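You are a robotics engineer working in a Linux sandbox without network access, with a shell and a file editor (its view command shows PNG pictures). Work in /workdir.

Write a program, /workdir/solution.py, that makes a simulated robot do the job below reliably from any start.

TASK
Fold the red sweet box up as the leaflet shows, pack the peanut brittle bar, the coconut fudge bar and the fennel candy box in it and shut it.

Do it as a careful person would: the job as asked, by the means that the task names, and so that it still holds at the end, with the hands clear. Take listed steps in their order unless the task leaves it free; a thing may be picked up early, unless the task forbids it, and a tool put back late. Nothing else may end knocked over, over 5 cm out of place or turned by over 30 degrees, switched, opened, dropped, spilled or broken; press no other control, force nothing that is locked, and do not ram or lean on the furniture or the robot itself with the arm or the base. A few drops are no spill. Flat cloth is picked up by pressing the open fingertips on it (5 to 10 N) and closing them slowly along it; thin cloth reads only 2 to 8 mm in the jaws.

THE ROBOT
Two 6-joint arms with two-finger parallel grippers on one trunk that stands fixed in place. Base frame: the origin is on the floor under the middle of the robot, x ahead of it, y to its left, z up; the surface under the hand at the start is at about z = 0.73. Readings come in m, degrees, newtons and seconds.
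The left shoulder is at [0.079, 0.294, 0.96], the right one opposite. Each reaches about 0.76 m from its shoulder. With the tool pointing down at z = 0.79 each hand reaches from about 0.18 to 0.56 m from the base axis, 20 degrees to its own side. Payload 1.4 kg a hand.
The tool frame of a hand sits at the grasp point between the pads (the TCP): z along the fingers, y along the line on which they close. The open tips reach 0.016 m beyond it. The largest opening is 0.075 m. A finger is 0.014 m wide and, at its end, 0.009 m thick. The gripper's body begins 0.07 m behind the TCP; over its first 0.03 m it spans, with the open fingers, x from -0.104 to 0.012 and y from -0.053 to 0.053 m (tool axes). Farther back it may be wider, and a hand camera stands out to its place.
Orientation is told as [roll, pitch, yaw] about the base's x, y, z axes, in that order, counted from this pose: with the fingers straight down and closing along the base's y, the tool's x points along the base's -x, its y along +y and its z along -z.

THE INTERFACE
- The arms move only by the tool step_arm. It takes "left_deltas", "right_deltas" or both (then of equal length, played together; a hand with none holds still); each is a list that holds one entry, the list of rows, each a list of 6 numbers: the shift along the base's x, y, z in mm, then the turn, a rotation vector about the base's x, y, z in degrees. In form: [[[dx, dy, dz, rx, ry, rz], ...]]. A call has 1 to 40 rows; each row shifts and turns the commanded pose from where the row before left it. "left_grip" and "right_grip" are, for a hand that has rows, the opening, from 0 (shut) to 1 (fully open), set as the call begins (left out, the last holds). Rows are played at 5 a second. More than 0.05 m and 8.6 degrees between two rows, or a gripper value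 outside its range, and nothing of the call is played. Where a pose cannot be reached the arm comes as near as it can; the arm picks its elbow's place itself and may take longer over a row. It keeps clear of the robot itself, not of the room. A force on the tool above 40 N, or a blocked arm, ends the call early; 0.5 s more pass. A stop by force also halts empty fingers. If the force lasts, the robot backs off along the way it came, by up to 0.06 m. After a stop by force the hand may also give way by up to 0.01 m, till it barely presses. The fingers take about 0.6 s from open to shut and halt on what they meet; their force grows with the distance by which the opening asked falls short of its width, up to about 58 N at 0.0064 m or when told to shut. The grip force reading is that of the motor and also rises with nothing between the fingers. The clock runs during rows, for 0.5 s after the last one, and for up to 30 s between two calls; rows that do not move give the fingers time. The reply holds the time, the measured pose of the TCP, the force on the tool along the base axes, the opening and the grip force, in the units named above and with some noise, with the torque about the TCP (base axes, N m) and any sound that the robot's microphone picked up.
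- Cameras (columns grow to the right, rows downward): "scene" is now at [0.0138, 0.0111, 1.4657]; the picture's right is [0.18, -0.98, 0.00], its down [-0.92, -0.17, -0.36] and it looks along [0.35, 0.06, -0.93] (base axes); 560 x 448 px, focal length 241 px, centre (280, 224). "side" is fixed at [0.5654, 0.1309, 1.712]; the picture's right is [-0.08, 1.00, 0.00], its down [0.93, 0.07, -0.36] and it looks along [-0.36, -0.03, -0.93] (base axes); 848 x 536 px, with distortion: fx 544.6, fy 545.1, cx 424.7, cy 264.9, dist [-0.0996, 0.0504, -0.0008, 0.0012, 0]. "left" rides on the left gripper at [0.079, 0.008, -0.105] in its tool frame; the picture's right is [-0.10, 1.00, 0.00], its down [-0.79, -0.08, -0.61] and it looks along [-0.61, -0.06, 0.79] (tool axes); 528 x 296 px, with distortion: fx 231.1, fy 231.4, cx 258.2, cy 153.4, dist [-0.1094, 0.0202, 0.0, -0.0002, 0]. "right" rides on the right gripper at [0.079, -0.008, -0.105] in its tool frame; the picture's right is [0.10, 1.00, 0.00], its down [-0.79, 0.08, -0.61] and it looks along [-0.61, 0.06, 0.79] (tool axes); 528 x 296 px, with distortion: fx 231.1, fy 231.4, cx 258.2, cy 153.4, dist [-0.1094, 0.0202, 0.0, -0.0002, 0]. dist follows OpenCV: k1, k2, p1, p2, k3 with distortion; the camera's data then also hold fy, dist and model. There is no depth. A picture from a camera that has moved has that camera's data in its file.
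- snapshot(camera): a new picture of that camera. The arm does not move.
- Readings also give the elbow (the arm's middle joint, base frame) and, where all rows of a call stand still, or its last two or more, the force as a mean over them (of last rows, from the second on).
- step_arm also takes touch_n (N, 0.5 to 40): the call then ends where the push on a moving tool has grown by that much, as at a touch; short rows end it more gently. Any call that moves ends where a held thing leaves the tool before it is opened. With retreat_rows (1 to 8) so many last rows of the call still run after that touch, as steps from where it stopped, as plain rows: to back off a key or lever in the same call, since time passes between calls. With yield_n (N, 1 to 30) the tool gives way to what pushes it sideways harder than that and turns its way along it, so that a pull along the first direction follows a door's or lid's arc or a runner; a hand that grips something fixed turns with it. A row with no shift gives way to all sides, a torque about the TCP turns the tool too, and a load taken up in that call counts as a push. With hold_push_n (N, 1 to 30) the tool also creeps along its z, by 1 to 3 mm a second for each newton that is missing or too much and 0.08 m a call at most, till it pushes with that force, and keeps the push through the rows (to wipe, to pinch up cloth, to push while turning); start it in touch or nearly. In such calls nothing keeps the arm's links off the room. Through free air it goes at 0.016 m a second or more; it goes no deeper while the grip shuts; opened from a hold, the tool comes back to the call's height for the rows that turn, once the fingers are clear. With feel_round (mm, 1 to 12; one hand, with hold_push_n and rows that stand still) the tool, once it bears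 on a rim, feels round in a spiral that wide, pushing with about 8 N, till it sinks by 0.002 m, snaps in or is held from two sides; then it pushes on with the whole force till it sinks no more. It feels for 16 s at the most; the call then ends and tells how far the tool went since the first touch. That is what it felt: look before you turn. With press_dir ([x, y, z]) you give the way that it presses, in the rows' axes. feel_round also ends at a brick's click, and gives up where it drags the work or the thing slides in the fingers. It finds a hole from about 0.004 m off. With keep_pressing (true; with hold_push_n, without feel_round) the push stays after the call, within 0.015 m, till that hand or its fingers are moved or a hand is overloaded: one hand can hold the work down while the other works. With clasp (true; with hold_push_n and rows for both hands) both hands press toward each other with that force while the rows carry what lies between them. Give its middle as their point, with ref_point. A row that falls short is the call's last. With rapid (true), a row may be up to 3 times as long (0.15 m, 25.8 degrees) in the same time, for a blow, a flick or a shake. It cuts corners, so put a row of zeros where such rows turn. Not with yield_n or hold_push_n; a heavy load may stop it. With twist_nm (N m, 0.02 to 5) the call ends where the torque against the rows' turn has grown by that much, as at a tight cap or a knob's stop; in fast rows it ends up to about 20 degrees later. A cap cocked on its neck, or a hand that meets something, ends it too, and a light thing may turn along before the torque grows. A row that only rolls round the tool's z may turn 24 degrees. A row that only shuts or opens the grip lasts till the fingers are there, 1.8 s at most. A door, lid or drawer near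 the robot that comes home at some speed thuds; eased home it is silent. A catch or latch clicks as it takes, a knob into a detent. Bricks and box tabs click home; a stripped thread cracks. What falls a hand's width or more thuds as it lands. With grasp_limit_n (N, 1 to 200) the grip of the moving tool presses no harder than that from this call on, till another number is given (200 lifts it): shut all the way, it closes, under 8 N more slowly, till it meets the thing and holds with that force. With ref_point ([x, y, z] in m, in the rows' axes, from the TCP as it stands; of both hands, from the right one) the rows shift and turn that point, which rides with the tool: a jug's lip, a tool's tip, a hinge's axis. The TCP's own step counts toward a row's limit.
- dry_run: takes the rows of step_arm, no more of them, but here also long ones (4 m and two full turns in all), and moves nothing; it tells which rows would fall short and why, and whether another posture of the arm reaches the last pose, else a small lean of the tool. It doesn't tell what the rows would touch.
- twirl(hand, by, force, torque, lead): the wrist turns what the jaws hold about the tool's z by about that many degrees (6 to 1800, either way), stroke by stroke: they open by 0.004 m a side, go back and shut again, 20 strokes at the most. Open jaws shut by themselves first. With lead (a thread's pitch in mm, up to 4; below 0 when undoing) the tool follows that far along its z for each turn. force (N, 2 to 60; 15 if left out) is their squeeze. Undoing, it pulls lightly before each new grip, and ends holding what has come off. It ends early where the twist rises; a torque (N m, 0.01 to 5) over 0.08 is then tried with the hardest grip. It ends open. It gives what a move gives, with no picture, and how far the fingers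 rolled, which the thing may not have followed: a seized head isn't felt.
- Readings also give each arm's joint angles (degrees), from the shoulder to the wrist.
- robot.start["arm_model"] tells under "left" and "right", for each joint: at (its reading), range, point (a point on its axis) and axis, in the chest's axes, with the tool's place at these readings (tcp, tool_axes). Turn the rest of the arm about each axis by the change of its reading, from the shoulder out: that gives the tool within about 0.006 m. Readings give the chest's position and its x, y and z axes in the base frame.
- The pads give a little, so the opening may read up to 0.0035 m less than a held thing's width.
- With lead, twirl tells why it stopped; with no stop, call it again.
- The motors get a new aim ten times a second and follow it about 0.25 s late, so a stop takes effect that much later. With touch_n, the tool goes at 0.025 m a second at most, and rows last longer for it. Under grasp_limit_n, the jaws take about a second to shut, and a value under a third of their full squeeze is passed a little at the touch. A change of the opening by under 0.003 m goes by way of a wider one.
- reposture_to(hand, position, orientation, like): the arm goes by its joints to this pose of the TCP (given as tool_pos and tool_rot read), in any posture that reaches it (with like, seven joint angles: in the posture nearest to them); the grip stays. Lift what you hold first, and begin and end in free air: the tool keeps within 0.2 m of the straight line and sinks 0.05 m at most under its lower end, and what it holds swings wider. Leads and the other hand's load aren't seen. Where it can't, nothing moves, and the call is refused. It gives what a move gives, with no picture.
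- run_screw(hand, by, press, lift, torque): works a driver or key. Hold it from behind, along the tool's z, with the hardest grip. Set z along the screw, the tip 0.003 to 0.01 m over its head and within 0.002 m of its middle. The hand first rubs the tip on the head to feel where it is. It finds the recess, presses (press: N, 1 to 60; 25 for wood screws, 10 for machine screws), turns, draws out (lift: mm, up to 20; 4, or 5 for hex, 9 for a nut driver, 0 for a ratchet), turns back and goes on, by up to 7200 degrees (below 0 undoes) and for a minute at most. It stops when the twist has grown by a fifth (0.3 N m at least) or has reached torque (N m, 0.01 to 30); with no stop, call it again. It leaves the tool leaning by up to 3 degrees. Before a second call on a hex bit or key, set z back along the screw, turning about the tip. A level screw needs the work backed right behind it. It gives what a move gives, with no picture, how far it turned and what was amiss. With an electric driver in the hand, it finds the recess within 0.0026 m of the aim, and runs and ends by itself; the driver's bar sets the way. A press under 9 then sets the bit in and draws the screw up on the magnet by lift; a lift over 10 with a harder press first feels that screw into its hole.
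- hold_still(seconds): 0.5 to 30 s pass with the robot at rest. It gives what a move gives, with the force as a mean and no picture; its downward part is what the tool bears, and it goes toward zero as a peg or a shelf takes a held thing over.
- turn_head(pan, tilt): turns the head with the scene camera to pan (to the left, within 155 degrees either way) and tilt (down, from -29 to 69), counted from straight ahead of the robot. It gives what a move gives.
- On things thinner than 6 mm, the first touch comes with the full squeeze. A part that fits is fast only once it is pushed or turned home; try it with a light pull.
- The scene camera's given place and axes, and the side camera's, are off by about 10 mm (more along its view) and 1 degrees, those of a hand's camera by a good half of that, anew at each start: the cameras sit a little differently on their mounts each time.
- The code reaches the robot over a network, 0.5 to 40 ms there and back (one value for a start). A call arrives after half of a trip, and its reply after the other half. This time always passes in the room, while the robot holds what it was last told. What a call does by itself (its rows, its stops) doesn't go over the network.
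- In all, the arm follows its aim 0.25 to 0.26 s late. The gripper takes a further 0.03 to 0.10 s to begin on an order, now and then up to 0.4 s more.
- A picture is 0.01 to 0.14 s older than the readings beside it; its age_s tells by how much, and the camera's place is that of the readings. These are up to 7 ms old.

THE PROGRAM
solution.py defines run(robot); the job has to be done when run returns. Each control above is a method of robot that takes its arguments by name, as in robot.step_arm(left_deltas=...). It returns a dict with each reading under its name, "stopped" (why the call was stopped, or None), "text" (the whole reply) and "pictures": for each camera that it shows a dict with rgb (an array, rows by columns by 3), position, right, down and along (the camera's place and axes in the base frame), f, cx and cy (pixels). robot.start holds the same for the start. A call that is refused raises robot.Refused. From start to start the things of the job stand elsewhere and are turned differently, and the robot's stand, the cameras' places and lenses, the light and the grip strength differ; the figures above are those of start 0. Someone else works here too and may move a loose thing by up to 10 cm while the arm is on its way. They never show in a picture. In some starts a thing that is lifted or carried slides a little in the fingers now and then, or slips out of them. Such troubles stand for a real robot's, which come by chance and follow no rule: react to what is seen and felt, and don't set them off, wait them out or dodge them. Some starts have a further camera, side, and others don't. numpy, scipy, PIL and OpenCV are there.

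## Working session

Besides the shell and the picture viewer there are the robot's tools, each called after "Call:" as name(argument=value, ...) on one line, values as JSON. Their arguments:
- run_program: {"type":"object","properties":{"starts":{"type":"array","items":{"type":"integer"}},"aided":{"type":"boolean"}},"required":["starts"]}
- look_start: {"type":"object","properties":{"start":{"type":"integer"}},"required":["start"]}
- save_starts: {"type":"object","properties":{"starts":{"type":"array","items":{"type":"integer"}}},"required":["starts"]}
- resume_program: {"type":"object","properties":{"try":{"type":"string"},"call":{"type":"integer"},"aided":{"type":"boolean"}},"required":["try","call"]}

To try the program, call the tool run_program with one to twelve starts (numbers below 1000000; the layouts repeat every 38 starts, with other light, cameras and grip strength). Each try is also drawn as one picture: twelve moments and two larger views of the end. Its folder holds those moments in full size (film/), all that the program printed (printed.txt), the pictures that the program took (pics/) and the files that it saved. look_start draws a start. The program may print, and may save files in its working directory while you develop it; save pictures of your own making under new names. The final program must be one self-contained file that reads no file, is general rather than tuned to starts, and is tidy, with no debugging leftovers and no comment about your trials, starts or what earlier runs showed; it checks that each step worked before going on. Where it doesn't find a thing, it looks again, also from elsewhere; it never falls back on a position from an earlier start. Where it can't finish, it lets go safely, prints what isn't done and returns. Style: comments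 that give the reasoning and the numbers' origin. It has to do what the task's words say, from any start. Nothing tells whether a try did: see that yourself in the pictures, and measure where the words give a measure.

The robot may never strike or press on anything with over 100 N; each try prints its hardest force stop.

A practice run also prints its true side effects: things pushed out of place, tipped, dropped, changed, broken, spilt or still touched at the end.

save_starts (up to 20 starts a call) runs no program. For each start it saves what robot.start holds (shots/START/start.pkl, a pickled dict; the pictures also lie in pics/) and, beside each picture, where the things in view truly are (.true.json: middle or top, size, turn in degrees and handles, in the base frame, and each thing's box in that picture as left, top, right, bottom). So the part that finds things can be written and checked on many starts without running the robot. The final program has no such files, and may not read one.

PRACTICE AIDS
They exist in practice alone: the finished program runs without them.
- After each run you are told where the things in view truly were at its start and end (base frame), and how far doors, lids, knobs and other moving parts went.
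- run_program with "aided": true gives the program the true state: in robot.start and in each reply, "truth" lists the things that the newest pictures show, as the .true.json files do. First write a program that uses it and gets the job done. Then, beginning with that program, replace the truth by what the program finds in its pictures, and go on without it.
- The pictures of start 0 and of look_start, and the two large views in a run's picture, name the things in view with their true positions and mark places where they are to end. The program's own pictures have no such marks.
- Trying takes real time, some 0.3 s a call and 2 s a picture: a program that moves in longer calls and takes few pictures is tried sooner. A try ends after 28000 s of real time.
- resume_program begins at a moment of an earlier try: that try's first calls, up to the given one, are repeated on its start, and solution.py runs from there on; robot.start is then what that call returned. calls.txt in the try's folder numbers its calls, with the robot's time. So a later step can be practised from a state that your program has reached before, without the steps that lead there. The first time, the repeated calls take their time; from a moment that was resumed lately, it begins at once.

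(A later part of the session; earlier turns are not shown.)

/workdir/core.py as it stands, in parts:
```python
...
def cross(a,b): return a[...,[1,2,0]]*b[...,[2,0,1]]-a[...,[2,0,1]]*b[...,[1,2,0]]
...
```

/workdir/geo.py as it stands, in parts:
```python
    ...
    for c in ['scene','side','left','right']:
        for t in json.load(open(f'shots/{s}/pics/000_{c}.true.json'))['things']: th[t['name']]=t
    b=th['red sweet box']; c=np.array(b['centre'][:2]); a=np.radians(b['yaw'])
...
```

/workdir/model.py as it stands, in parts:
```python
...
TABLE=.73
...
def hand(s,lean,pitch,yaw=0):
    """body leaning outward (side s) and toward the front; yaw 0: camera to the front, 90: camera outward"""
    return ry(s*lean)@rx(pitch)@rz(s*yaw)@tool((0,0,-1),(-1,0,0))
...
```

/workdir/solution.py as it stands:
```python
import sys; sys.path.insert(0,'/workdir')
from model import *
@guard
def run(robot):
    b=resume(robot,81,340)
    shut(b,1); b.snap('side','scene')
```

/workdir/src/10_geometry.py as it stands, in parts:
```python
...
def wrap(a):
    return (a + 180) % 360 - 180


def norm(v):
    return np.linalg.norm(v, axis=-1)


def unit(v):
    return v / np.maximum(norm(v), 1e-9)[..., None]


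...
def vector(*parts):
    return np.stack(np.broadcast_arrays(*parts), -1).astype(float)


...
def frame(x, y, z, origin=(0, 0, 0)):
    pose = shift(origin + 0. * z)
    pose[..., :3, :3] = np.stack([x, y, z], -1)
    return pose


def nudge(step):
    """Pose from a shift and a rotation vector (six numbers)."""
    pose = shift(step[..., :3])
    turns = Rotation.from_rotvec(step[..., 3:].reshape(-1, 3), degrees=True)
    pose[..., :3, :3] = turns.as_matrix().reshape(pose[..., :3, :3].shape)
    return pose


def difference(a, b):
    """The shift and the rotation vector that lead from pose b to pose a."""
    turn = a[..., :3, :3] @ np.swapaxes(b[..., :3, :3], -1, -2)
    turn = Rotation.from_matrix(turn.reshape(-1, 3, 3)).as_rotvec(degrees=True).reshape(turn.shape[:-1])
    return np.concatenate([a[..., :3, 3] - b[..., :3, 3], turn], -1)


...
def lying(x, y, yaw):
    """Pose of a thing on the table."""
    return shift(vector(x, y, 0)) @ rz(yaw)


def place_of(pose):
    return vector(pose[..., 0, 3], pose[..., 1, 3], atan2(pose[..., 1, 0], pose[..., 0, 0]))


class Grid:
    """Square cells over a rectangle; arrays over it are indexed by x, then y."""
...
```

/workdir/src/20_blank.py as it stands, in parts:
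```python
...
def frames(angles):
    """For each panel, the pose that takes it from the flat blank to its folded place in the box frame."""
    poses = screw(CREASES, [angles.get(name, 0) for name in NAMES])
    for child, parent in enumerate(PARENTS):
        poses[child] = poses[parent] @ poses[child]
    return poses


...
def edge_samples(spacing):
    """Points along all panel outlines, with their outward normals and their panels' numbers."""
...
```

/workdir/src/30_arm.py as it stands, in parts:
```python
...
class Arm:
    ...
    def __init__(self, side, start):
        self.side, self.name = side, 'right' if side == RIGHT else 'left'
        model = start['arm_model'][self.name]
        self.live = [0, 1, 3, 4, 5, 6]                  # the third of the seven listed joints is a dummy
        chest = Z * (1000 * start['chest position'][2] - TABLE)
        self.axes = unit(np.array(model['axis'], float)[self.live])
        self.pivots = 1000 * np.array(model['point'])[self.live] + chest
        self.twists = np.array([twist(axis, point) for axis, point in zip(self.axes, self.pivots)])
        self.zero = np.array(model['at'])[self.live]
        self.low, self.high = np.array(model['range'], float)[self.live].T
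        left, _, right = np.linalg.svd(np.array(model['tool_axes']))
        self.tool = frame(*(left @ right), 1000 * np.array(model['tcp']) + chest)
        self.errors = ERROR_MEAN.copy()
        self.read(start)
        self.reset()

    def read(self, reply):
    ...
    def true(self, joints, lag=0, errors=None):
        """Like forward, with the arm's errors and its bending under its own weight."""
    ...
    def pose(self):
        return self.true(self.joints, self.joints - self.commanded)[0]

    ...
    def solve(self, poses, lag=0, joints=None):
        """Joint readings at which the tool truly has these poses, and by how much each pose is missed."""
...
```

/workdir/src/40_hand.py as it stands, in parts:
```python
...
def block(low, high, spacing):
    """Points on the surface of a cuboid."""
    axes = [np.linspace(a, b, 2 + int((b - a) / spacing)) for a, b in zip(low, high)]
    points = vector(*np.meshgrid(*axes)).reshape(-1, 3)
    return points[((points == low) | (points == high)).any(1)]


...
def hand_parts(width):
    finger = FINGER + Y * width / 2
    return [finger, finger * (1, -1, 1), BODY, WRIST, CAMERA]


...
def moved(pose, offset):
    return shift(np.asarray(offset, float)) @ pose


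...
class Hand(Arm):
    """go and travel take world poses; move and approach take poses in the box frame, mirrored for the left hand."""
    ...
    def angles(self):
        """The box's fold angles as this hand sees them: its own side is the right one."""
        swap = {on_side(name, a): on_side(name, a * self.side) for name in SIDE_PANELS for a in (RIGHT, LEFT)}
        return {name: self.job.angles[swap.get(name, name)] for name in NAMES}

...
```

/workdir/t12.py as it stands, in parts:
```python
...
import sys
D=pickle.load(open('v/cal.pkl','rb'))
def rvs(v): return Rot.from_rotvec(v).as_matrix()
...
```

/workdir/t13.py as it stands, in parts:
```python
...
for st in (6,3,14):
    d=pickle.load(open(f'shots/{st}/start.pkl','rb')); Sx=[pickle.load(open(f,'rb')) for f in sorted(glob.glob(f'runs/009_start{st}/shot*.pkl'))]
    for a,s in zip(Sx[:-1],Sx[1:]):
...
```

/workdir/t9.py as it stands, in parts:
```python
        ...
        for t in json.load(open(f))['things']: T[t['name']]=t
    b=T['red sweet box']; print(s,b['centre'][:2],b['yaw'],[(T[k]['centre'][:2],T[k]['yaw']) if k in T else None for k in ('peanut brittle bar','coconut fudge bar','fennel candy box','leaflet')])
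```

```bash
cd /workdir; cat > src/50_sight.py <<'E'
# ---------------------------------------------------------------------------------------------------- pictures

# Only the hand cameras are used: they are the ones that can be tied to the fingertips.
FOCAL, CENTRE, SIZE = 232, np.array([320, 184]), (640, 368)         # the pictures are redrawn without distortion


def camera_pose(picture):
    left, _, right = np.linalg.svd([picture['right'], picture['down'], picture['along']])
    return frame(*(left @ right), 1000 * np.array(picture['position']) - TABLE * Z)


def project(camera, points):
    local = (points - camera[:3, 3]) @ camera[:3, :3]
    return FOCAL * local[..., :2] / np.maximum(local[..., 2:], 10) + CENTRE


def look_up(image, pixels):
    return image[np.clip(pixels[..., 1] + .5, 0, SIZE[1] - 1).astype(int),
                 np.clip(pixels[..., 0] + .5, 0, SIZE[0] - 1).astype(int)]


def blend(image, pixels):
    return cv2.remap(image, pixels.astype(np.float32), None, cv2.INTER_LINEAR, borderMode=cv2.BORDER_REPLICATE)


def disc(radius):
    return cv2.getStructuringElement(cv2.MORPH_ELLIPSE, (2 * radius + 1, 2 * radius + 1))


def grown(mask, radius):
    return (cv2.dilate if radius > 0 else cv2.erode)(mask.astype(np.uint8), disc(abs(radius))) > 0


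def shadow(camera, *parts):
    """The pixels that convex sets of points cover."""
    mask = np.zeros(SIZE[::-1], np.uint8)
    for points in parts:
        points = points[(points - camera[:3, 3]) @ camera[:3, 2] > 10]
        if len(points) > 2:
            cv2.fillConvexPoly(mask, cv2.convexHull(np.rint(8 * project(camera, points)).astype(np.int32)), 1, shift=3)
    return mask > 0


class View:
    """A picture from a hand, with the state of the arms when it was taken."""

    def __init__(self, hand, picture):
        self.side, self.joints, self.lag, self.width = hand.side, hand.joints, hand.joints - hand.commanded, hand.width
        lens = np.array([[picture['f'], 0, picture['cx'] - .5], [0, picture['fy'], picture['cy'] - .5], [0, 0, 1]])
        ideal = np.array([[FOCAL, 0, CENTRE[0]], [0, FOCAL, CENTRE[1]], [0, 0, 1.]])
        source = cv2.initUndistortRectifyMap(lens, np.array(picture['dist'], float), None, ideal, SIZE, cv2.CV_32FC2)[0]
        self.rgb = cv2.remap(picture['rgb'], source, None, cv2.INTER_CUBIC, borderMode=cv2.BORDER_REPLICATE)
        self.border = ((source < 2) | (source > np.array(picture['rgb'].shape[1::-1]) - 3)).any(-1)
        self.border[[0, -1]] = self.border[:, [0, -1]] = True
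        red, green, _ = np.moveaxis(self.rgb.astype(np.float32), -1, 0)
        self.redness = red - 1.1 * green                    # about nought on the table, the fingers and white paper
        self.card = cv2.blur(red - 1.8 * green, (3, 3)) > 4         # the orange and pink wrappers are paler than this
        other = hand.other
        self.other = [put(other.pose(), part) for part in hand_parts(other.width)]
        links = other.links(other.joints)
        self.other += [np.vstack([a, b]).repeat(8, 0) + np.tile(block((-45,) * 3, (45,) * 3, 99), (2, 1))
                       for a, b in zip(links[:6], links[1:7])]
        self.settle(hand)

    def settle(self, hand):
        """Work out where the camera was and what the robot hid, from the hand's present calibration."""
        self.camera = hand.true(self.joints, self.lag)[0] @ hand.mount
        own = shadow(hand.mount, *hand_parts(self.width)[:3], hand.load)
        self.blind = self.border | grown(own, 3) | grown(shadow(self.camera, *self.other), 4)

    def sees(self, points):
        return ~look_up(self.blind, project(self.camera, points))


def find_edges(image, camera, points, across, reach, floor):
    """How far (in pixels) along each direction the image falls off most sharply, and by what share of its level."""
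    steps = np.arange(-reach - 3, reach + 3.1, .5)
    pixel = norm(points - camera[:3, 3]) / FOCAL
    profile = blend(image, project(camera, points[:, None] + across[:, None] * np.outer(pixel, steps)[..., None]))
    drop, steps = profile[:, 2:-6] - profile[:, 6:-2], steps[4:-4]
    share = drop / np.maximum(profile[:, :-8], floor)
    best = (share * np.exp(-(steps / reach) ** 2 / 2)).argmax(1)
    offset = steps[best]
    for _ in range(3):              # the edge is at the middle of the fall
        weight = np.maximum(drop, 1e-3) ** 3 * np.exp(-((steps - offset[:, None]) / 1.6) ** 4)
        offset = weight @ steps / weight.sum(1)
    return offset, share[np.arange(len(best)), best]


def robust_step(effects, misses, noise, scale, state, spread):
    """The change of a state that best explains the misses, with Cauchy weights and a prior of nought; its covariance."""
    effects, change = effects * spread, np.zeros(len(state))
    for _ in range(5):
        weights = 1 / noise ** 2 / (1 + ((misses - effects @ change) / scale) ** 2)
        normal = effects.T @ (effects * weights[:, None]) + np.eye(len(state))
        change = np.linalg.solve(normal, effects.T @ (weights * misses) - state / spread)
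    return change * spread, inv(normal) * np.outer(spread, spread)


def facing(along, sight, outward):
    """Unit vectors square to an edge and to the line of sight, on the outward side."""
    across = unit(np.cross(along, sight))
    return across * np.where(dot(across, outward) < 0, -1, 1)[:, None]


def twist_effects(points, across, centre):
    """How far a shift (mm) and a turn about the centre (degrees) move the points across their edges."""
    return np.hstack([across, np.cross(points - centre, across) * DEG])


def fit_mount(hand, views):
    """The camera's place in the tool frame, from the outlines of the open fingers. Its given place is 5 mm off."""
    outer = [(4.2, 3.3, 15), (6.4, 6.8, -14), (6, 19.1, -42)]       # ridges of the finger at +y, from its pad's plane
    inner = [(2, .1, 15.1), (-5.2, -.3, 14), (-18.7, 0, 0), (-30.4, .8, -13), (-52.2, 2.1, -38)]
    rows = []
    for side in (1, -1):
        for ridge, outward in ((outer, side), (inner, -side)):
            ridge = (np.array(ridge) + Y * OPEN / 2) * (1, side, 1)
            for a, b in zip(ridge, ridge[1:]):
                count = int(norm(b - a) / 2.5)
                rows += [(a + (b - a) * (i + .5) / count, b - a, Y * outward) for i in range(count)]
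    points, along, outward = np.swapaxes(rows, 0, 1)
    across = facing(along, hand.mount[:3, 3] - points, outward)
    dark = -cv2.GaussianBlur(np.mean([np.sqrt(view.rgb + np.float32(4)).sum(-1) for view in views], 0), (0, 0), .8)

    trials = vector(*np.mgrid[-15:16, -15:16, -18:19:3]).reshape(-1, 3) @ hand.mount[:3, :3].T
    inside, outside = (blend(dark, project(hand.mount, points + gap * across + trials[:, None])) for gap in (-.7, .7))
    state = np.r_[trials[np.sqrt(np.maximum(inside - outside, 0)).sum(1).argmax()], 0, 0, 0]
    for reach in (4, 3, 2.5):
        mount = inv(nudge(state)) @ hand.mount
        offset, fall = find_edges(dark, mount, points, across, reach, 1)
        pixel, good = norm(points - mount[:3, 3]) / FOCAL, fall > .6
        effects = twist_effects(points, across, 0) / pixel[:, None]
        state += robust_step(effects[good], offset[good], .6, .5, state, np.array([6, 6, 6, .45, .45, .45]))[0]
    return inv(nudge(state)) @ hand.mount


# ---------------------------------------------------------------------------------------------------- seeing the box

EDGE_POINTS, EDGE_NORMALS, EDGE_PANELS = edge_samples(6)
# A cut edge shows the card's pale core, so it can be seen against other panels as well.
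EDGE_IS_CUT = np.min([SHEET.read(outside, EDGE_POINTS + 2 * EDGE_NORMALS) for outside in OUTSIDE], 0) > 0


def card_hits(eye, targets, poses):
    """For each panel and ray: where the ray meets it (0 at the eye, 1 at the ray's target), or infinity."""
    start, flat = put(inv(poses), eye)[:, None], put(inv(poses), targets)
    along = (CARD / 2 - start[..., 2]) / ((flat - start)[..., 2] + 1e-9)
    spots = start + along[..., None] * (flat - start)
    inside = np.array([SHEET.read(outside, spot) < 0 for outside, spot in zip(OUTSIDE, spots)])
    return np.where(inside & (along > 0), along, np.inf)


def visible_edges(camera, poses):
    """Edge points at which the red should end in a picture, the way out of the red at each, and their panels."""
    own, eye = poses[EDGE_PANELS], camera[:3, 3]
    points = dot(own[:, :3, :3], EDGE_POINTS[:, None]) + own[:, :3, 3]
    up, outward, sight = own[:, :3, 2], dot(own[:, :3, :3], EDGE_NORMALS[:, None]), eye - points
    points = points + up * np.sign(dot(up, sight))[:, None] * CARD / 2
    across, distance = facing(np.cross(up, outward), sight, outward), norm(sight)
    pixel = distance[:, None] / FOCAL
    within = card_hits(eye, points - 1.5 * pixel * across, poses)
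    beyond = card_hits(eye, points + (1 + 2 * pixel) * across, poses)
    covered = np.isfinite(within).any(0)
    within[EDGE_PANELS, np.arange(len(points))] = np.inf
    in_front = np.minimum(within, beyond).min(0) > 1 - 5 / distance
    core_shows = EDGE_IS_CUT & (CARD * dot(outward, unit(sight)) > .8 * pixel[:, 0])
    good = covered & in_front & (np.isinf(beyond).all(0) | core_shows)
    return points[good], across[good], EDGE_PANELS[good]


def crease_effects(poses, points, across, panels):
    """How far a degree at each crease moves the points across their edges."""
    turns = poses @ CREASES @ inv(poses)
    return dot(put(turns, points), across).T * RIDES_ON[panels] * DEG


class Fit:
    """The box's pose and fold angles that best fit the edges in some views, near a guess with the given spreads."""

    def __init__(self, views, box, angles, box_spread, angle_spread=0, slack=(.8, .15), reaches=(10, 6, 4, 2.5, 2),
                 start=0):
        count = len(NAMES)
        # The state: a nudge of the box, the changes of the angles, and a small nudge for each view's own error.
        spread = np.r_[box_spread, angle_spread + np.zeros(count), np.tile(np.repeat(slack, 3), len(views))] + 1e-4
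        state = np.zeros(len(spread))
        state[6:6 + count] = start
        for reach in reaches:
            self.update(box, angles, state)
            rows = []
            for number, view in enumerate(views):
                own = slice(6 + count + 6 * number, 12 + count + 6 * number)
                poses = self.nudged(self.box, state[own]) @ frames(self.angles)
                points, across, panels = visible_edges(view.camera, poses)
                pixel = norm(points - view.camera[:3, 3]) / FOCAL
                seen = view.sees(points + 2 * pixel[:, None] * across) & view.sees(points - 2 * pixel[:, None] * across)
                if seen.any():
                    points, across, panels, pixel = points[seen], across[seen], panels[seen], pixel[seen]
                    offset, fall = find_edges(view.redness, view.camera, points, across, reach, 25)
                    effects = np.zeros((len(points), len(state)))
                    effects[:, :6] = effects[:, own] = twist_effects(points, across, self.box[:3, 3])
                    effects[:, 6:6 + count] = crease_effects(poses, points, across, panels)
                    good = (fall > .15) & view.sees(points + (offset * pixel)[:, None] * across)
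                    rows.append(np.c_[effects, offset * pixel, pixel, good])
            rows = np.vstack(rows or [np.zeros((0, len(state) + 3))])
            self.expected, rows = len(rows), rows[rows[:, -1] > 0]
            misses, pixel = rows[:, -3], rows[:, -2]
            # Neighbouring points err alike, so each counts as no better than a pixel and a millimetre.
            change, self.covariance = robust_step(rows[:, :-3], misses, pixel + 1, pixel * reach / 4, state, spread)
            state += change
            self.matched = (np.abs(misses - rows[:, :-3] @ change) < .6 * pixel + .7).sum()
        self.update(box, angles, state)
        self.share = self.matched / max(self.expected, 1)
        self.surprise = ((state / spread) ** 2).sum()
        self.doubt = dict(zip(NAMES, np.sqrt(np.diag(self.covariance)[6:])))

    @staticmethod
    def nudged(box, step):
        return moved(nudge(np.r_[0, 0, 0, step[3:]]) @ moved(box, -box[:3, 3]), box[:3, 3] + step[:3])

    def update(self, box, angles, state):
        self.box = self.nudged(box, state[:6])
        self.angles = {name: angles.get(name, 0) + change for name, change in zip(NAMES, state[6:])}


def search(views, angles, place, reach, turn):
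    """The rough pose, within reach and turn of a place on the table, at which most of the card falls on red."""
    probes = dot(frames(angles)[EDGE_PANELS, :3], np.c_[EDGE_POINTS - 6 * EDGE_NORMALS, np.ones(len(EDGE_POINTS))][:, None])
    probes = probes[::5].astype(np.float32)
    evidence = [cv2.GaussianBlur(np.where(view.blind, 0, np.where(view.card, 1, -1)).astype(np.float32), (0, 0), 2)
                for view in views]
    for step, count, yaws in ((14, reach // 14, np.arange(-turn, turn + 1, 8)), (4, 4, np.arange(-8, 9, 2))):
        offsets = step * vector(*np.mgrid[-count:count + 1, -count:count + 1], 0).reshape(-1, 1, 3)
        scores = [sum(look_up(image, project(view.camera, put(lying(*place + Z * yaw), probes) + offsets)).sum(1)
                      for view, image in zip(views, evidence)) for yaw in yaws]
        best_yaw, best_offset = np.unravel_index(np.argmax(scores), np.shape(scores))
        place = place + offsets[best_offset, 0] + Z * yaws[best_yaw]
    return lying(*place)
E
cat > build.py <<'E'
import glob,sys
def text(): return '\n\n'.join(open(f).read().rstrip('\n')+'\n' for f in sorted(glob.glob('/workdir/src/*.py')))
if __name__=='__main__':
    open('/workdir/built.py','w').write(text())
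    if 'final' in sys.argv: open('/workdir/solution.py','w').write(text())
E
python3 build.py; cat > t32.py <<'E'
from built import *
import pickle,json,time,sys
np.set_printoptions(precision=2,suppress=True,linewidth=190)
class R: pass
class J:
    def __init__(s,start):
        s.robot=R(); s.robot.start=start; s.hands={k:Hand(s,k) for k in (RIGHT,LEFT)}
def overlay(v,fit,sc=2):
    im=np.clip(v.rgb*1.6,0,255).astype(np.uint8); im[v.blind]=im[v.blind]*.6+(0,0,60); im=cv2.resize(im,None,fx=sc,fy=sc)
    P,A,_=visible_edges(v.camera,fit.box@frames(fit.angles))
    for u in project(v.camera,P): cv2.circle(im,tuple(int(x) for x in (u+.5)*sc),1,(255,255,0),-1)
    return im
if __name__=='__main__':
    ims=[]; out={}
    for s in range(38):
        d=pickle.load(open(f'shots/{s}/start.pkl','rb')); j=J(d)
        for h in j.hands.values():
            t0=time.time(); v=View(h,d['pictures'][h.name]); m=fit_mount(h,[v]); dm=difference(m,h.mount); h.mount=m; v.settle(h); t1=time.time()
            G=Grid((100,-500),(800,500),10); ev=look_up(v.card&~v.blind,project(v.camera,G.points)).astype(np.float32); b=cv2.GaussianBlur(ev,(0,0),10); c=G.points.reshape(-1,3)[b.argmax()]
            box=search([v],{},c,170,180); t2=time.time()
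            f=Fit([v],box,{},[40,40,25,5,5,8],slack=(0,0),reaches=(22,16,10,6,4,2.5,2)); t3=time.time()
            T=[t for t in json.load(open(f'shots/{s}/pics/000_{h.name}.true.json'))['things'] if t['name']=='red sweet box']
            e=place_of(f.box)-(T[0]['centre'][0]*1000,T[0]['centre'][1]*1000,T[0]['yaw']) if T else np.zeros(3); e[2]=wrap(e[2])
            print(s,h.name[0],dm,'|',f.expected,f.matched,e,np.sqrt(np.diag(f.covariance)[:6]),np.diff([t0,t1,t2,t3]))
            out[s,h.side]=(v,f)
            if s in (0,3,10,16): ims.append(overlay(v,f,1.4))
    pickle.dump(out,open('v/startfits.pkl','wb'))
    cv2.imwrite('v/a.png',np.vstack([np.hstack(ims[i:i+2]) for i in range(0,8,2)])[...,::-1])
E
python3 t32.py
```

```text
0 r [-7.99  6.45 14.37 -0.05 -0.17 -0.21] | 154 153 [14.98 10.64  0.23] [0.51 1.08 1.6  0.61 0.42 0.23] [0.97 0.47 0.09]
0 l [ 1.22 -2.27 -5.17  0.07 -0.17 -0.25] | 118 116 [ 0.18  4.76 -2.09] [1.59 2.11 4.84 0.5  0.79 0.24] [0.3  0.46 0.07]
1 r [ 3.76 -0.02  3.68  0.24  0.17  0.56] | 230 215 [  2.64 -15.85   1.59] [0.66 0.58 0.93 0.26 0.22 0.18] [0.28 0.48 0.09]
1 l [ 0.33 -3.67 -5.69  0.42  0.18 -0.27] | 166 164 [-9.43  2.64 -0.14] [0.79 1.18 1.85 0.34 0.41 0.17] [0.75 0.45 0.08]
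2 r [ 3.53 -2.62 -4.55  0.56  0.18 -0.17] | 224 220 [-5.07  0.34 -3.22] [0.43 0.44 0.61 0.23 0.19 0.12] [0.28 0.48 0.09]
2 l [ 0.62 -1.02  3.75  0.32 -0.31 -0.51] | 113 28 [-209.93  -39.15  137.46] [ 3.22  4.67 10.96  2.04  2.42  0.62] [0.3  0.49 0.07]
3 r [ 1.23 -5.08 -2.06  0.09 -0.13 -0.09] | 213 209 [ 3.11  8.41 -0.72] [0.38 0.69 0.71 0.31 0.19 0.17] [0.72 0.48 0.09]
3 l [ 3.56 -3.75 -7.34  0.22 -0.2   0.09] | 198 190 [36.22 16.63  4.62] [0.82 1.05 1.74 0.34 0.31 0.19] [0.32 0.46 0.08]
4 r [10.37 -3.51 -5.73  0.25 -0.16 -0.12] | 232 225 [ 3.53 14.67  0.73] [0.41 0.7  0.83 0.35 0.21 0.18] [0.3  0.48 0.09]
4 l [ 9.35 -0.7  -8.99  0.16  0.74 -0.16] | 185 174 [-5.77  0.94 -1.23] [0.61 0.89 1.39 0.28 0.32 0.17] [0.77 0.49 0.08]
5 r [-2.61 -0.42 -0.21 -0.16  0.02  0.14] | 221 39 [-63.55 -92.2  -87.51] [1.22 3.34 1.21 1.87 0.64 0.88] [0.33 0.49 0.09]
5 l [ 6.16  2.6  -7.34 -0.05  0.39 -0.23] | 166 164 [-31.66  -6.64  -6.55] [0.75 1.26 1.63 0.35 0.29 0.14] [0.28 0.5  0.08]
6 r [ 4.08  2.43  0.23 -0.5  -0.12 -0.  ] | 224 222 [ 4.08 -0.93  2.26] [0.42 0.7  0.87 0.36 0.22 0.18] [0.85 0.54 0.09]
6 l [13.02 -0.14 -8.5  -0.22  0.18 -0.25] | 193 178 [ 10.97 -20.23  -1.35] [0.74 0.89 1.45 0.34 0.31 0.2 ] [0.31 0.45 0.08]
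7 r [-7.4  -5.42 -1.59 -0.02 -0.45  0.22] | 187 186 [-0.17 -2.29  0.01] [0.46 0.83 0.75 0.36 0.21 0.16] [0.29 0.59 0.09]
7 l [ 1.94 -3.13  2.47  0.11 -0.17 -0.  ] | 159 156 [ 0.49 -0.26 -1.37] [0.92 1.24 1.93 0.31 0.36 0.17] [0.76 0.46 0.08]
8 r [-7.96  5.56  6.1   0.61 -0.34 -0.29] | 168 167 [-7.67 -5.77 -3.01] [0.48 1.15 1.01 0.52 0.29 0.22] [0.32 0.5  0.08]
8 l [ 4.68 -6.59 -7.96 -0.   -0.22  0.07] | 147 23 [ 114.68   41.34 -119.27] [ 9.9  12.41 15.92  1.91  1.37  1.7 ] [0.31 0.49 0.08]
9 r [-2.84 -2.9  -2.36 -0.05  0.33  0.67] | 188 177 [0.05 0.28 2.31] [0.46 0.88 0.71 0.39 0.21 0.19] [0.86 0.48 0.08]
9 l [-0.15 -2.75 -3.09 -0.05 -0.18  0.15] | 143 140 [ 2.32 -3.74 -0.51] [0.86 0.81 1.91 0.38 0.38 0.17] [0.31 0.52 0.08]
10 r [-7.74 -3.17  9.3   0.17  0.56 -0.04] | 174 174 [-4.4  -4.42  4.27] [0.65 0.66 0.93 0.28 0.36 0.21] [0.29 0.59 0.09]
10 l [ 6.46  2.84  2.   -0.1   0.08 -0.31] | 148 124 [ 8.17 -1.48 -0.02] [1.62 2.23 2.81 0.34 0.5  0.35] [0.81 0.52 0.08]
11 r [ 7.5  -2.89 -1.36 -0.1   0.1   0.34] | 219 212 [ 0.18 -8.98  5.9 ] [0.65 0.5  1.32 0.27 0.34 0.17] [0.36 0.49 0.09]
11 l [ 2.7  -2.64  3.09 -0.15 -0.15  0.24] | 181 168 [14.02 -7.78  3.53] [1.11 2.04 2.06 0.3  0.34 0.29] [0.28 0.59 0.09]
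12 r [-1.77  1.49 -1.93  0.24 -0.18  0.24] | 170 165 [ -0.64 -15.38  -4.33] [0.53 0.51 1.1  0.37 0.26 0.18] [0.88 0.51 0.08]
12 l [-8.29  2.2  -1.47  0.26 -0.59 -0.29] | 221 199 [19.19 -0.75  2.87] [0.88 0.72 1.08 0.32 0.33 0.28] [0.29 0.46 0.09]
13 r [ 5.27  0.1  -3.37  0.11 -0.   -0.19] | 240 225 [ 1.71 11.73  0.49] [0.52 0.65 0.89 0.35 0.24 0.19] [0.35 0.55 0.09]
13 l [ 0.08  2.21  5.76  0.02  0.48 -0.2 ] | 181 178 [0.87 5.92 0.68] [0.88 0.89 1.55 0.32 0.3  0.22] [0.88 0.47 0.08]
14 r [-8.4  -0.29 14.59 -0.28  0.27  0.2 ] | 229 220 [ -4.5  -15.25  -2.73] [0.5  0.63 0.88 0.31 0.21 0.18] [0.33 0.49 0.09]
14 l [ 5.28 -0.97 -6.95  0.14  0.24 -0.22] | 200 199 [-6.78 12.12  0.84] [0.66 0.83 1.48 0.28 0.33 0.16] [0.31 0.49 0.09]
15 r [ 5.35 -3.36 -5.28  0.28  0.08  0.07] | 211 209 [ 2.53 -0.8  -6.22] [0.52 0.65 0.97 0.37 0.32 0.19] [0.81 0.5  0.09]
15 l [ 1.33  0.13 -0.   -0.79  0.37  0.2 ] | 180 43 [  91.85  -18.66 -109.89] [2.81 4.77 6.33 1.25 0.91 0.46] [0.37 0.48 0.08]
16 r [ 9.38  0.12 -9.95  0.41  0.34 -0.04] | 260 221 [-6.3  15.31  0.9 ] [0.63 0.73 0.85 0.21 0.29 0.22] [0.29 0.5  0.09]
16 l [ 3.74  3.74 -2.15  0.06  0.25 -0.44] | 222 221 [ 9.02 -2.37  1.29] [0.55 0.68 0.77 0.18 0.25 0.13] [0.81 0.48 0.09]
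17 r [-5.12 -5.54 -0.82  0.33  0.51  0.15] | 143 17 [  25.04 -110.43  111.53] [1.72 6.23 6.81 3.25 2.22 1.33] [0.35 0.53 0.11]
17 l [ 2.41  0.19 -5.31  0.09 -0.55 -0.19] | 97 97 [ -1.91 -13.9    0.31] [1.81 3.94 5.61 1.05 1.12 0.31] [0.58 0.48 0.07]
18 r [ 1.37  3.15 -6.11  0.85  0.01 -0.21] | 195 187 [2.99 8.37 0.53] [0.53 0.75 0.97 0.38 0.32 0.2 ] [0.37 0.45 0.08]
18 l [-5.22  1.83  4.74 -0.2   0.09 -0.16] | 156 37 [ 102.04  -18.55 -104.47] [3.89 7.25 8.05 1.04 1.47 0.49] [0.27 0.48 0.08]
19 r [-3.2  -0.32 -3.97 -0.17  0.24  0.25] | 179 177 [-1.64 29.93 -0.24] [0.5  0.87 0.83 0.42 0.26 0.22] [0.77 0.49 0.08]
19 l [ 4.05 -2.94 -0.5   0.12 -0.05  0.2 ] | 191 42 [ 159.68   13.98 -121.41] [1.87 2.41 3.17 0.93 0.92 0.38] [0.27 0.45 0.08]
20 r [-2.71  6.61 -2.11  0.08 -0.03  0.08] | 240 26 [118.61 -66.68 126.92] [1.95 1.52 2.34 0.92 0.85 0.48] [0.3  0.6  0.09]
20 l [-0.92 -6.22  4.16 -0.58  0.23  0.28] | 139 124 [ 11.49 -11.53   0.74] [0.81 1.48 1.82 0.51 0.41 0.2 ] [0.76 0.46 0.08]
21 r [-1.07  6.01 -5.08  0.36 -0.57 -0.05] | 174 173 [-3.   23.87 -3.14] [0.54 0.92 0.97 0.46 0.28 0.23] [0.28 0.45 0.08]
21 l [ 7.79  0.63 -6.59  0.25  0.59 -0.15] | 147 40 [  57.55   30.84 -105.02] [2.65 5.46 7.01 1.3  1.15 0.59] [0.26 0.46 0.07]
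22 r [-7.29 -6.67 -7.89  0.06 -0.36  0.13] | 206 173 [ -1.01 -22.94  -1.78] [0.79 0.72 0.94 0.36 0.32 0.26] [0.72 0.44 0.09]
22 l [-4.3   0.75  7.85 -0.16 -0.23  0.28] | 243 32 [100.05  -8.84 130.13] [1.64 1.45 2.47 0.86 1.16 0.54] [0.3  0.46 0.09]
23 r [-4.04  4.23  6.87  0.68  0.32 -0.11] | 230 223 [-8.45 13.76  3.26] [0.46 0.41 0.65 0.29 0.24 0.14] [0.32 0.48 0.09]
23 l [-5.76 -5.14  9.94 -0.33 -0.18  0.12] | 180 177 [-11.12   2.94  -0.49] [0.54 0.59 1.17 0.3  0.31 0.14] [0.8  0.46 0.08]
24 r [-3.66  0.68  4.   -0.33 -0.24  0.32] | 203 202 [ -5.34 -12.12   0.8 ] [0.48 0.77 0.88 0.42 0.25 0.18] [0.38 0.45 0.08]
24 l [-10.65  -0.94   4.97  -0.54  -0.51  -0.06] | 128 31 [  16.97   33.32 -119.73] [3.46 5.7  8.49 1.48 0.92 0.53] [0.26 0.43 0.07]
25 r [-11.07  -2.25   1.81  -0.39  -0.21   0.35] | 191 189 [-5.15 -0.14  1.14] [0.48 0.76 0.91 0.43 0.25 0.19] [0.77 0.42 0.08]
25 l [10.44 -5.2  -6.27  0.13  0.08 -0.41] | 130 28 [  30.42   75.57 -129.16] [5.47 4.67 7.07 1.16 0.88 0.65] [0.51 0.44 0.07]
26 r [ 1.68 -3.92  0.68  0.07 -0.54  0.54] | 246 234 [ -8.7  -13.74   3.35] [0.63 0.68 0.98 0.31 0.28 0.21] [0.5  0.47 0.09]
26 l [-7.13  0.21  8.39  0.25 -0.47 -0.24] | 223 205 [18.58 14.69  5.23] [0.94 0.68 1.12 0.31 0.29 0.25] [0.27 0.44 0.08]
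27 r [ 2.01  2.03  2.96 -0.02  0.05  0.1 ] | 232 215 [-2.37 -8.68  0.02] [0.45 0.65 0.77 0.33 0.22 0.18] [0.32 0.46 0.09]
27 l [ 3.94  1.73 -0.42 -0.08 -0.16 -0.16] | 182 34 [108.11 -62.    84.75] [3.   4.42 4.89 1.25 0.75 0.59] [0.79 0.43 0.08]
28 r [-1.39 -0.13  7.75 -0.43 -0.36  0.22] | 141 141 [-10.9   -7.65  -2.34] [0.64 1.   0.84 0.63 0.35 0.25] [0.27 0.44 0.07]
28 l [-3.41 -0.78  5.65  0.09  0.44 -0.28] | 104 103 [-3.06  0.72  1.13] [2.17 2.98 4.81 0.73 0.82 0.27] [0.25 0.46 0.07]
29 r [ 6.98  2.81 -7.69  0.4  -0.03 -0.57] | 214 211 [ 3.76 14.21  3.56] [0.44 0.7  0.8  0.33 0.2  0.18] [0.78 0.45 0.09]
29 l [ 0.32  1.49 -2.4   0.08  0.21 -0.17] | 188 184 [ 2.63 -4.43  0.87] [0.83 0.96 1.57 0.33 0.32 0.2 ] [0.3  0.46 0.08]
30 r [-6.44 -0.59  7.04 -0.38  0.09  0.34] | 205 198 [ 5.88 -4.69  0.57] [0.48 0.82 0.84 0.42 0.25 0.21] [0.34 0.47 0.08]
30 l [-4.67  2.   -2.36  0.34  0.42 -0.55] | 130 18 [  79.01   50.15 -124.13] [10.26 10.96 12.98  1.66  2.42  0.98] [0.76 0.43 0.07]
31 r [-0.86  1.64 10.35  0.82  0.02 -0.51] | 171 169 [-4.7  -5.45  2.99] [0.56 0.82 1.16 0.42 0.45 0.22] [0.3  0.44 0.08]
31 l [-2.74 -5.93 -0.9  -0.04  0.27  0.19] | 112 112 [55.78  3.29  5.36] [4.2  6.41 5.4  0.58 0.65 0.34] [0.28 0.45 0.07]
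32 r [ 1.23 -7.   -4.1  -0.44 -0.04  0.53] | 154 152 [17.72 26.24 -3.31] [0.48 0.97 1.08 0.43 0.4  0.22] [0.97 0.46 0.08]
32 l [ 2.92 -4.78 -6.4   0.29  0.06 -0.19] | 124 40 [  86.55   21.4  -104.18] [2.97 5.75 7.25 1.08 1.55 0.47] [0.3  0.45 0.07]
33 r [-9.14 -2.68  9.37  0.1  -0.39 -0.32] | 194 190 [5.99 5.79 1.36] [0.49 0.72 0.73 0.34 0.21 0.17] [0.31 0.47 0.08]
33 l [-3.88 -5.61 -2.64 -0.12 -0.3  -0.03] | 118 37 [  34.41   68.1  -128.34] [1.59 1.71 3.26 1.04 0.83 0.46] [0.7  0.42 0.07]
34 r [-3.98  3.77  3.61 -0.05  0.14  0.06] | 175 173 [-4.23 -3.59  0.8 ] [0.6  0.86 1.01 0.37 0.36 0.22] [0.29 0.49 0.08]
34 l [-4.52 -1.29  9.09 -0.01 -0.1  -0.23] | 120 36 [ 249.91 -139.58  166.  ] [17.48 21.94 13.66  1.44  1.74  1.19] [0.74 0.45 0.07]
35 r [-3.59  1.18 -2.8  -0.43 -0.42  0.19] | 148 147 [-1.16 -4.53 -1.6 ] [0.48 1.2  1.23 0.57 0.31 0.23] [0.32 0.44 0.07]
35 l [-5.39  0.15  6.16 -0.88  0.05  0.14] | 120 119 [13.45 -2.81  1.07] [1.63 2.52 4.26 0.42 0.7  0.27] [0.3  0.47 0.07]
36 r [-1.5  -5.09 -4.06  0.43 -0.35 -0.24] | 238 216 [ 0.45  7.66 -1.15] [0.54 0.62 0.82 0.29 0.26 0.2 ] [0.74 0.45 0.08]
36 l [-1.98  0.03  0.78 -0.15  0.3  -0.19] | 150 54 [ 78.6  -86.38  87.5 ] [2.78 4.81 4.59 0.82 0.77 0.82] [0.26 0.43 0.07]
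37 r [ 5.09 -0.65 -4.42  0.16  0.06  0.47] | 251 27 [ 46.43 -81.87 113.02] [1.24 1.26 1.9  0.79 0.63 0.37] [0.25 0.45 0.09]
37 l [ 4.71  0.97 -3.89 -0.2  -0.05 -0.21] | 202 199 [-2.79 -5.27 -2.68] [0.57 1.   1.54 0.33 0.32 0.16] [0.76 0.46 0.08]
```

```bash
cd /workdir; cat > t33.py <<'E'
from t32 import *
F=pickle.load(open('v/startfits.pkl','rb')); D=pickle.load(open('v/cal.pkl','rb'))
for (st,h),(m,Rm,pm,rec) in D.items():
    d=pickle.load(open(f'shots/{st}/start.pkl','rb')); H=J(d).hands[RIGHT if h=='right' else LEFT]; M=fit_mount(H,[View(H,d['pictures'][h])]); O=frame(*Rm.T,pm*1000)
    print(st,h,put(inv(M),TIP)-put(inv(O),TIP),difference(M,O)[3:])
def things(s):
    T={}
    for c in ('left','right','scene','side'):
        try: T.update({t['name']:t for t in json.load(open(f'shots/{s}/pics/000_{c}.true.json'))['things']})
        except FileNotFoundError: pass
    return T
rows=[]
out=np.min(OUTSIDE,0)
for (s,side),(v,f) in F.items():
    if f.share<.8: continue
    T=things(s); t=T['red sweet box']; B=lying(t['centre'][0]*1000,t['centre'][1]*1000,t['yaw']); cam=B@inv(f.box)@v.camera; v.camera=cam
    def col(P): P=P[v.sees(P)]; return look_up(v.rgb,project(cam,P)).astype(float)
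    card=col(put(B,SHEET.points[out<-5][::20])); tab=col(put(B,SHEET.points[(out>8)&(out<25)][::20])); ch=lambda c:np.log((c[:,[0,2]]+1)/(c[:,1:2]+1))
    if s%3==0: print(s,side,np.median(card,0),np.percentile(ch(card)[:,0],[1,50,99]),np.median(tab,0),np.percentile(ch(tab),[3,50,97],axis=0).T.ravel(),np.percentile(tab[:,1],[1,99]))
    ims=[]
    for n in ('peanut brittle bar','coconut fudge bar','fennel candy box'):
        t=T.get(n)
        if t is None: ims.append(np.zeros((80,130,3),np.uint8)); continue
        P=put(lying(t['centre'][0]*1000,t['centre'][1]*1000,t['yaw']),vector(*np.meshgrid(np.arange(-65,65.),np.arange(40,-40.,-1)),t['size'][2]*1000))
        im=blend(v.rgb,project(cam,P))*v.sees(P)[...,None]/np.median(tab,0)*80; ims.append(np.clip(im,0,255).astype(np.uint8))
    if side==LEFT: rows.append(np.hstack(ims))
rows+=[rows[0]*0]*(-len(rows)%4)
cv2.imwrite('v/a.png',np.vstack([np.hstack(rows[i:i+4]) for i in range(0,len(rows),4)])[...,::-1])
E
python3 t33.py
```

```text
6 right [-0.02 -0.01  0.01] [ 0.04 -0.01  0.06]
6 left [-0.07 -0.   -0.03] [ 0.02 -0.03  0.13]
3 right [ 0.    0.03 -0.03] [-0.03  0.03 -0.04]
3 left [0.06 0.   0.01] [-0.07 -0.05 -0.12]
14 right [-0.01 -0.02 -0.01] [ 0.03 -0.04  0.04]
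14 left [-0.02  0.02 -0.07] [ 0.01 -0.01  0.04]
0 1 [88. 33. 23.] [0.86 0.96 1.08] [75. 79. 63.] [-0.08 -0.06  0.04 -0.3  -0.23 -0.21] [37.83 87.47]
0 -1 [80. 29. 20.] [0.87 0.99 1.11] [67. 70. 54.] [-0.08 -0.06 -0.01 -0.29 -0.25 -0.22] [52.09 75.91]
3 1 [91. 32. 22.] [0.9  1.02 1.17] [73. 74. 57.] [-0.04 -0.01  0.04 -0.3  -0.25 -0.23] [47.  83.2]
3 -1 [86. 29. 18.] [0.9  1.07 1.25] [70. 68. 50.] [ 0.    0.03  0.12 -0.37 -0.31 -0.25] [25.  84.6]
6 1 [110.  40.  29.] [0.89 0.99 1.11] [86. 87. 69.] [-0.02  0.    0.08 -0.28 -0.23 -0.21] [45. 96.]
6 -1 [101.  37.  28.] [0.03 0.99 1.12] [83. 83. 68.] [-0.03 -0.01  0.08 -0.25 -0.2  -0.06] [33. 90.]
9 1 [101.  36.  24.] [0.92 1.03 1.19] [84. 83. 62.] [-0.01  0.01  0.12 -0.34 -0.29 -0.26] [45. 93.]
9 -1 [94. 35. 25.] [0.87 0.99 1.15] [83. 85. 68.] [-0.05 -0.02  0.22 -0.25 -0.22 -0.16] [ 58.68 104.98]
12 1 [120.  44.  31.] [0.89 1.   1.15] [94.  91.  69.5] [-0.02  0.    0.18 -0.41 -0.27 -0.24] [ 47.26 102.  ]
12 -1 [143.  53.  38.] [0.07 0.98 1.1 ] [115. 114.  87.] [-0.01  0.01  0.38 -0.77 -0.26 -0.15] [ 24. 136.]
15 1 [105.  39.  27.] [0.87 0.98 1.13] [84. 87. 67.] [-0.05 -0.02  0.   -0.29 -0.26 -0.24] [60. 95.]
18 1 [109.  39.  28.] [0.89 1.01 1.14] [95. 94. 74.] [-0.01  0.01  0.03 -0.27 -0.24 -0.22] [ 61.   101.94]
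21 1 [82. 29. 20.] [0.9  1.03 1.23] [68. 70. 55.] [-0.05 -0.03  0.01 -0.3  -0.24 -0.21] [43. 76.]
24 1 [106.  38.  26.] [0.91 1.01 1.14] [86. 86. 66.] [-0.02  0.    0.04 -0.28 -0.26 -0.23] [67. 94.]
27 1 [104.  37.  27.] [0.91 1.01 1.16] [82. 81. 65.] [-0.01  0.01  0.05 -0.25 -0.22 -0.2 ] [49. 90.]
30 1 [116.  44.  32.] [0.87 0.97 1.13] [ 97. 100.  78.] [-0.05 -0.03  0.01 -0.28 -0.24 -0.22] [ 60. 103.]
33 1 [113.  42.  28.] [0.87 0.98 1.12] [92. 94. 71.] [-0.05 -0.03  0.01 -0.31 -0.28 -0.26] [ 70. 106.]
36 1 [114.  43.  33.] [0.79 0.96 1.08] [87. 90. 73.] [-0.06 -0.03  0.08 -0.28 -0.2  -0.08] [ 36. 123.]
```

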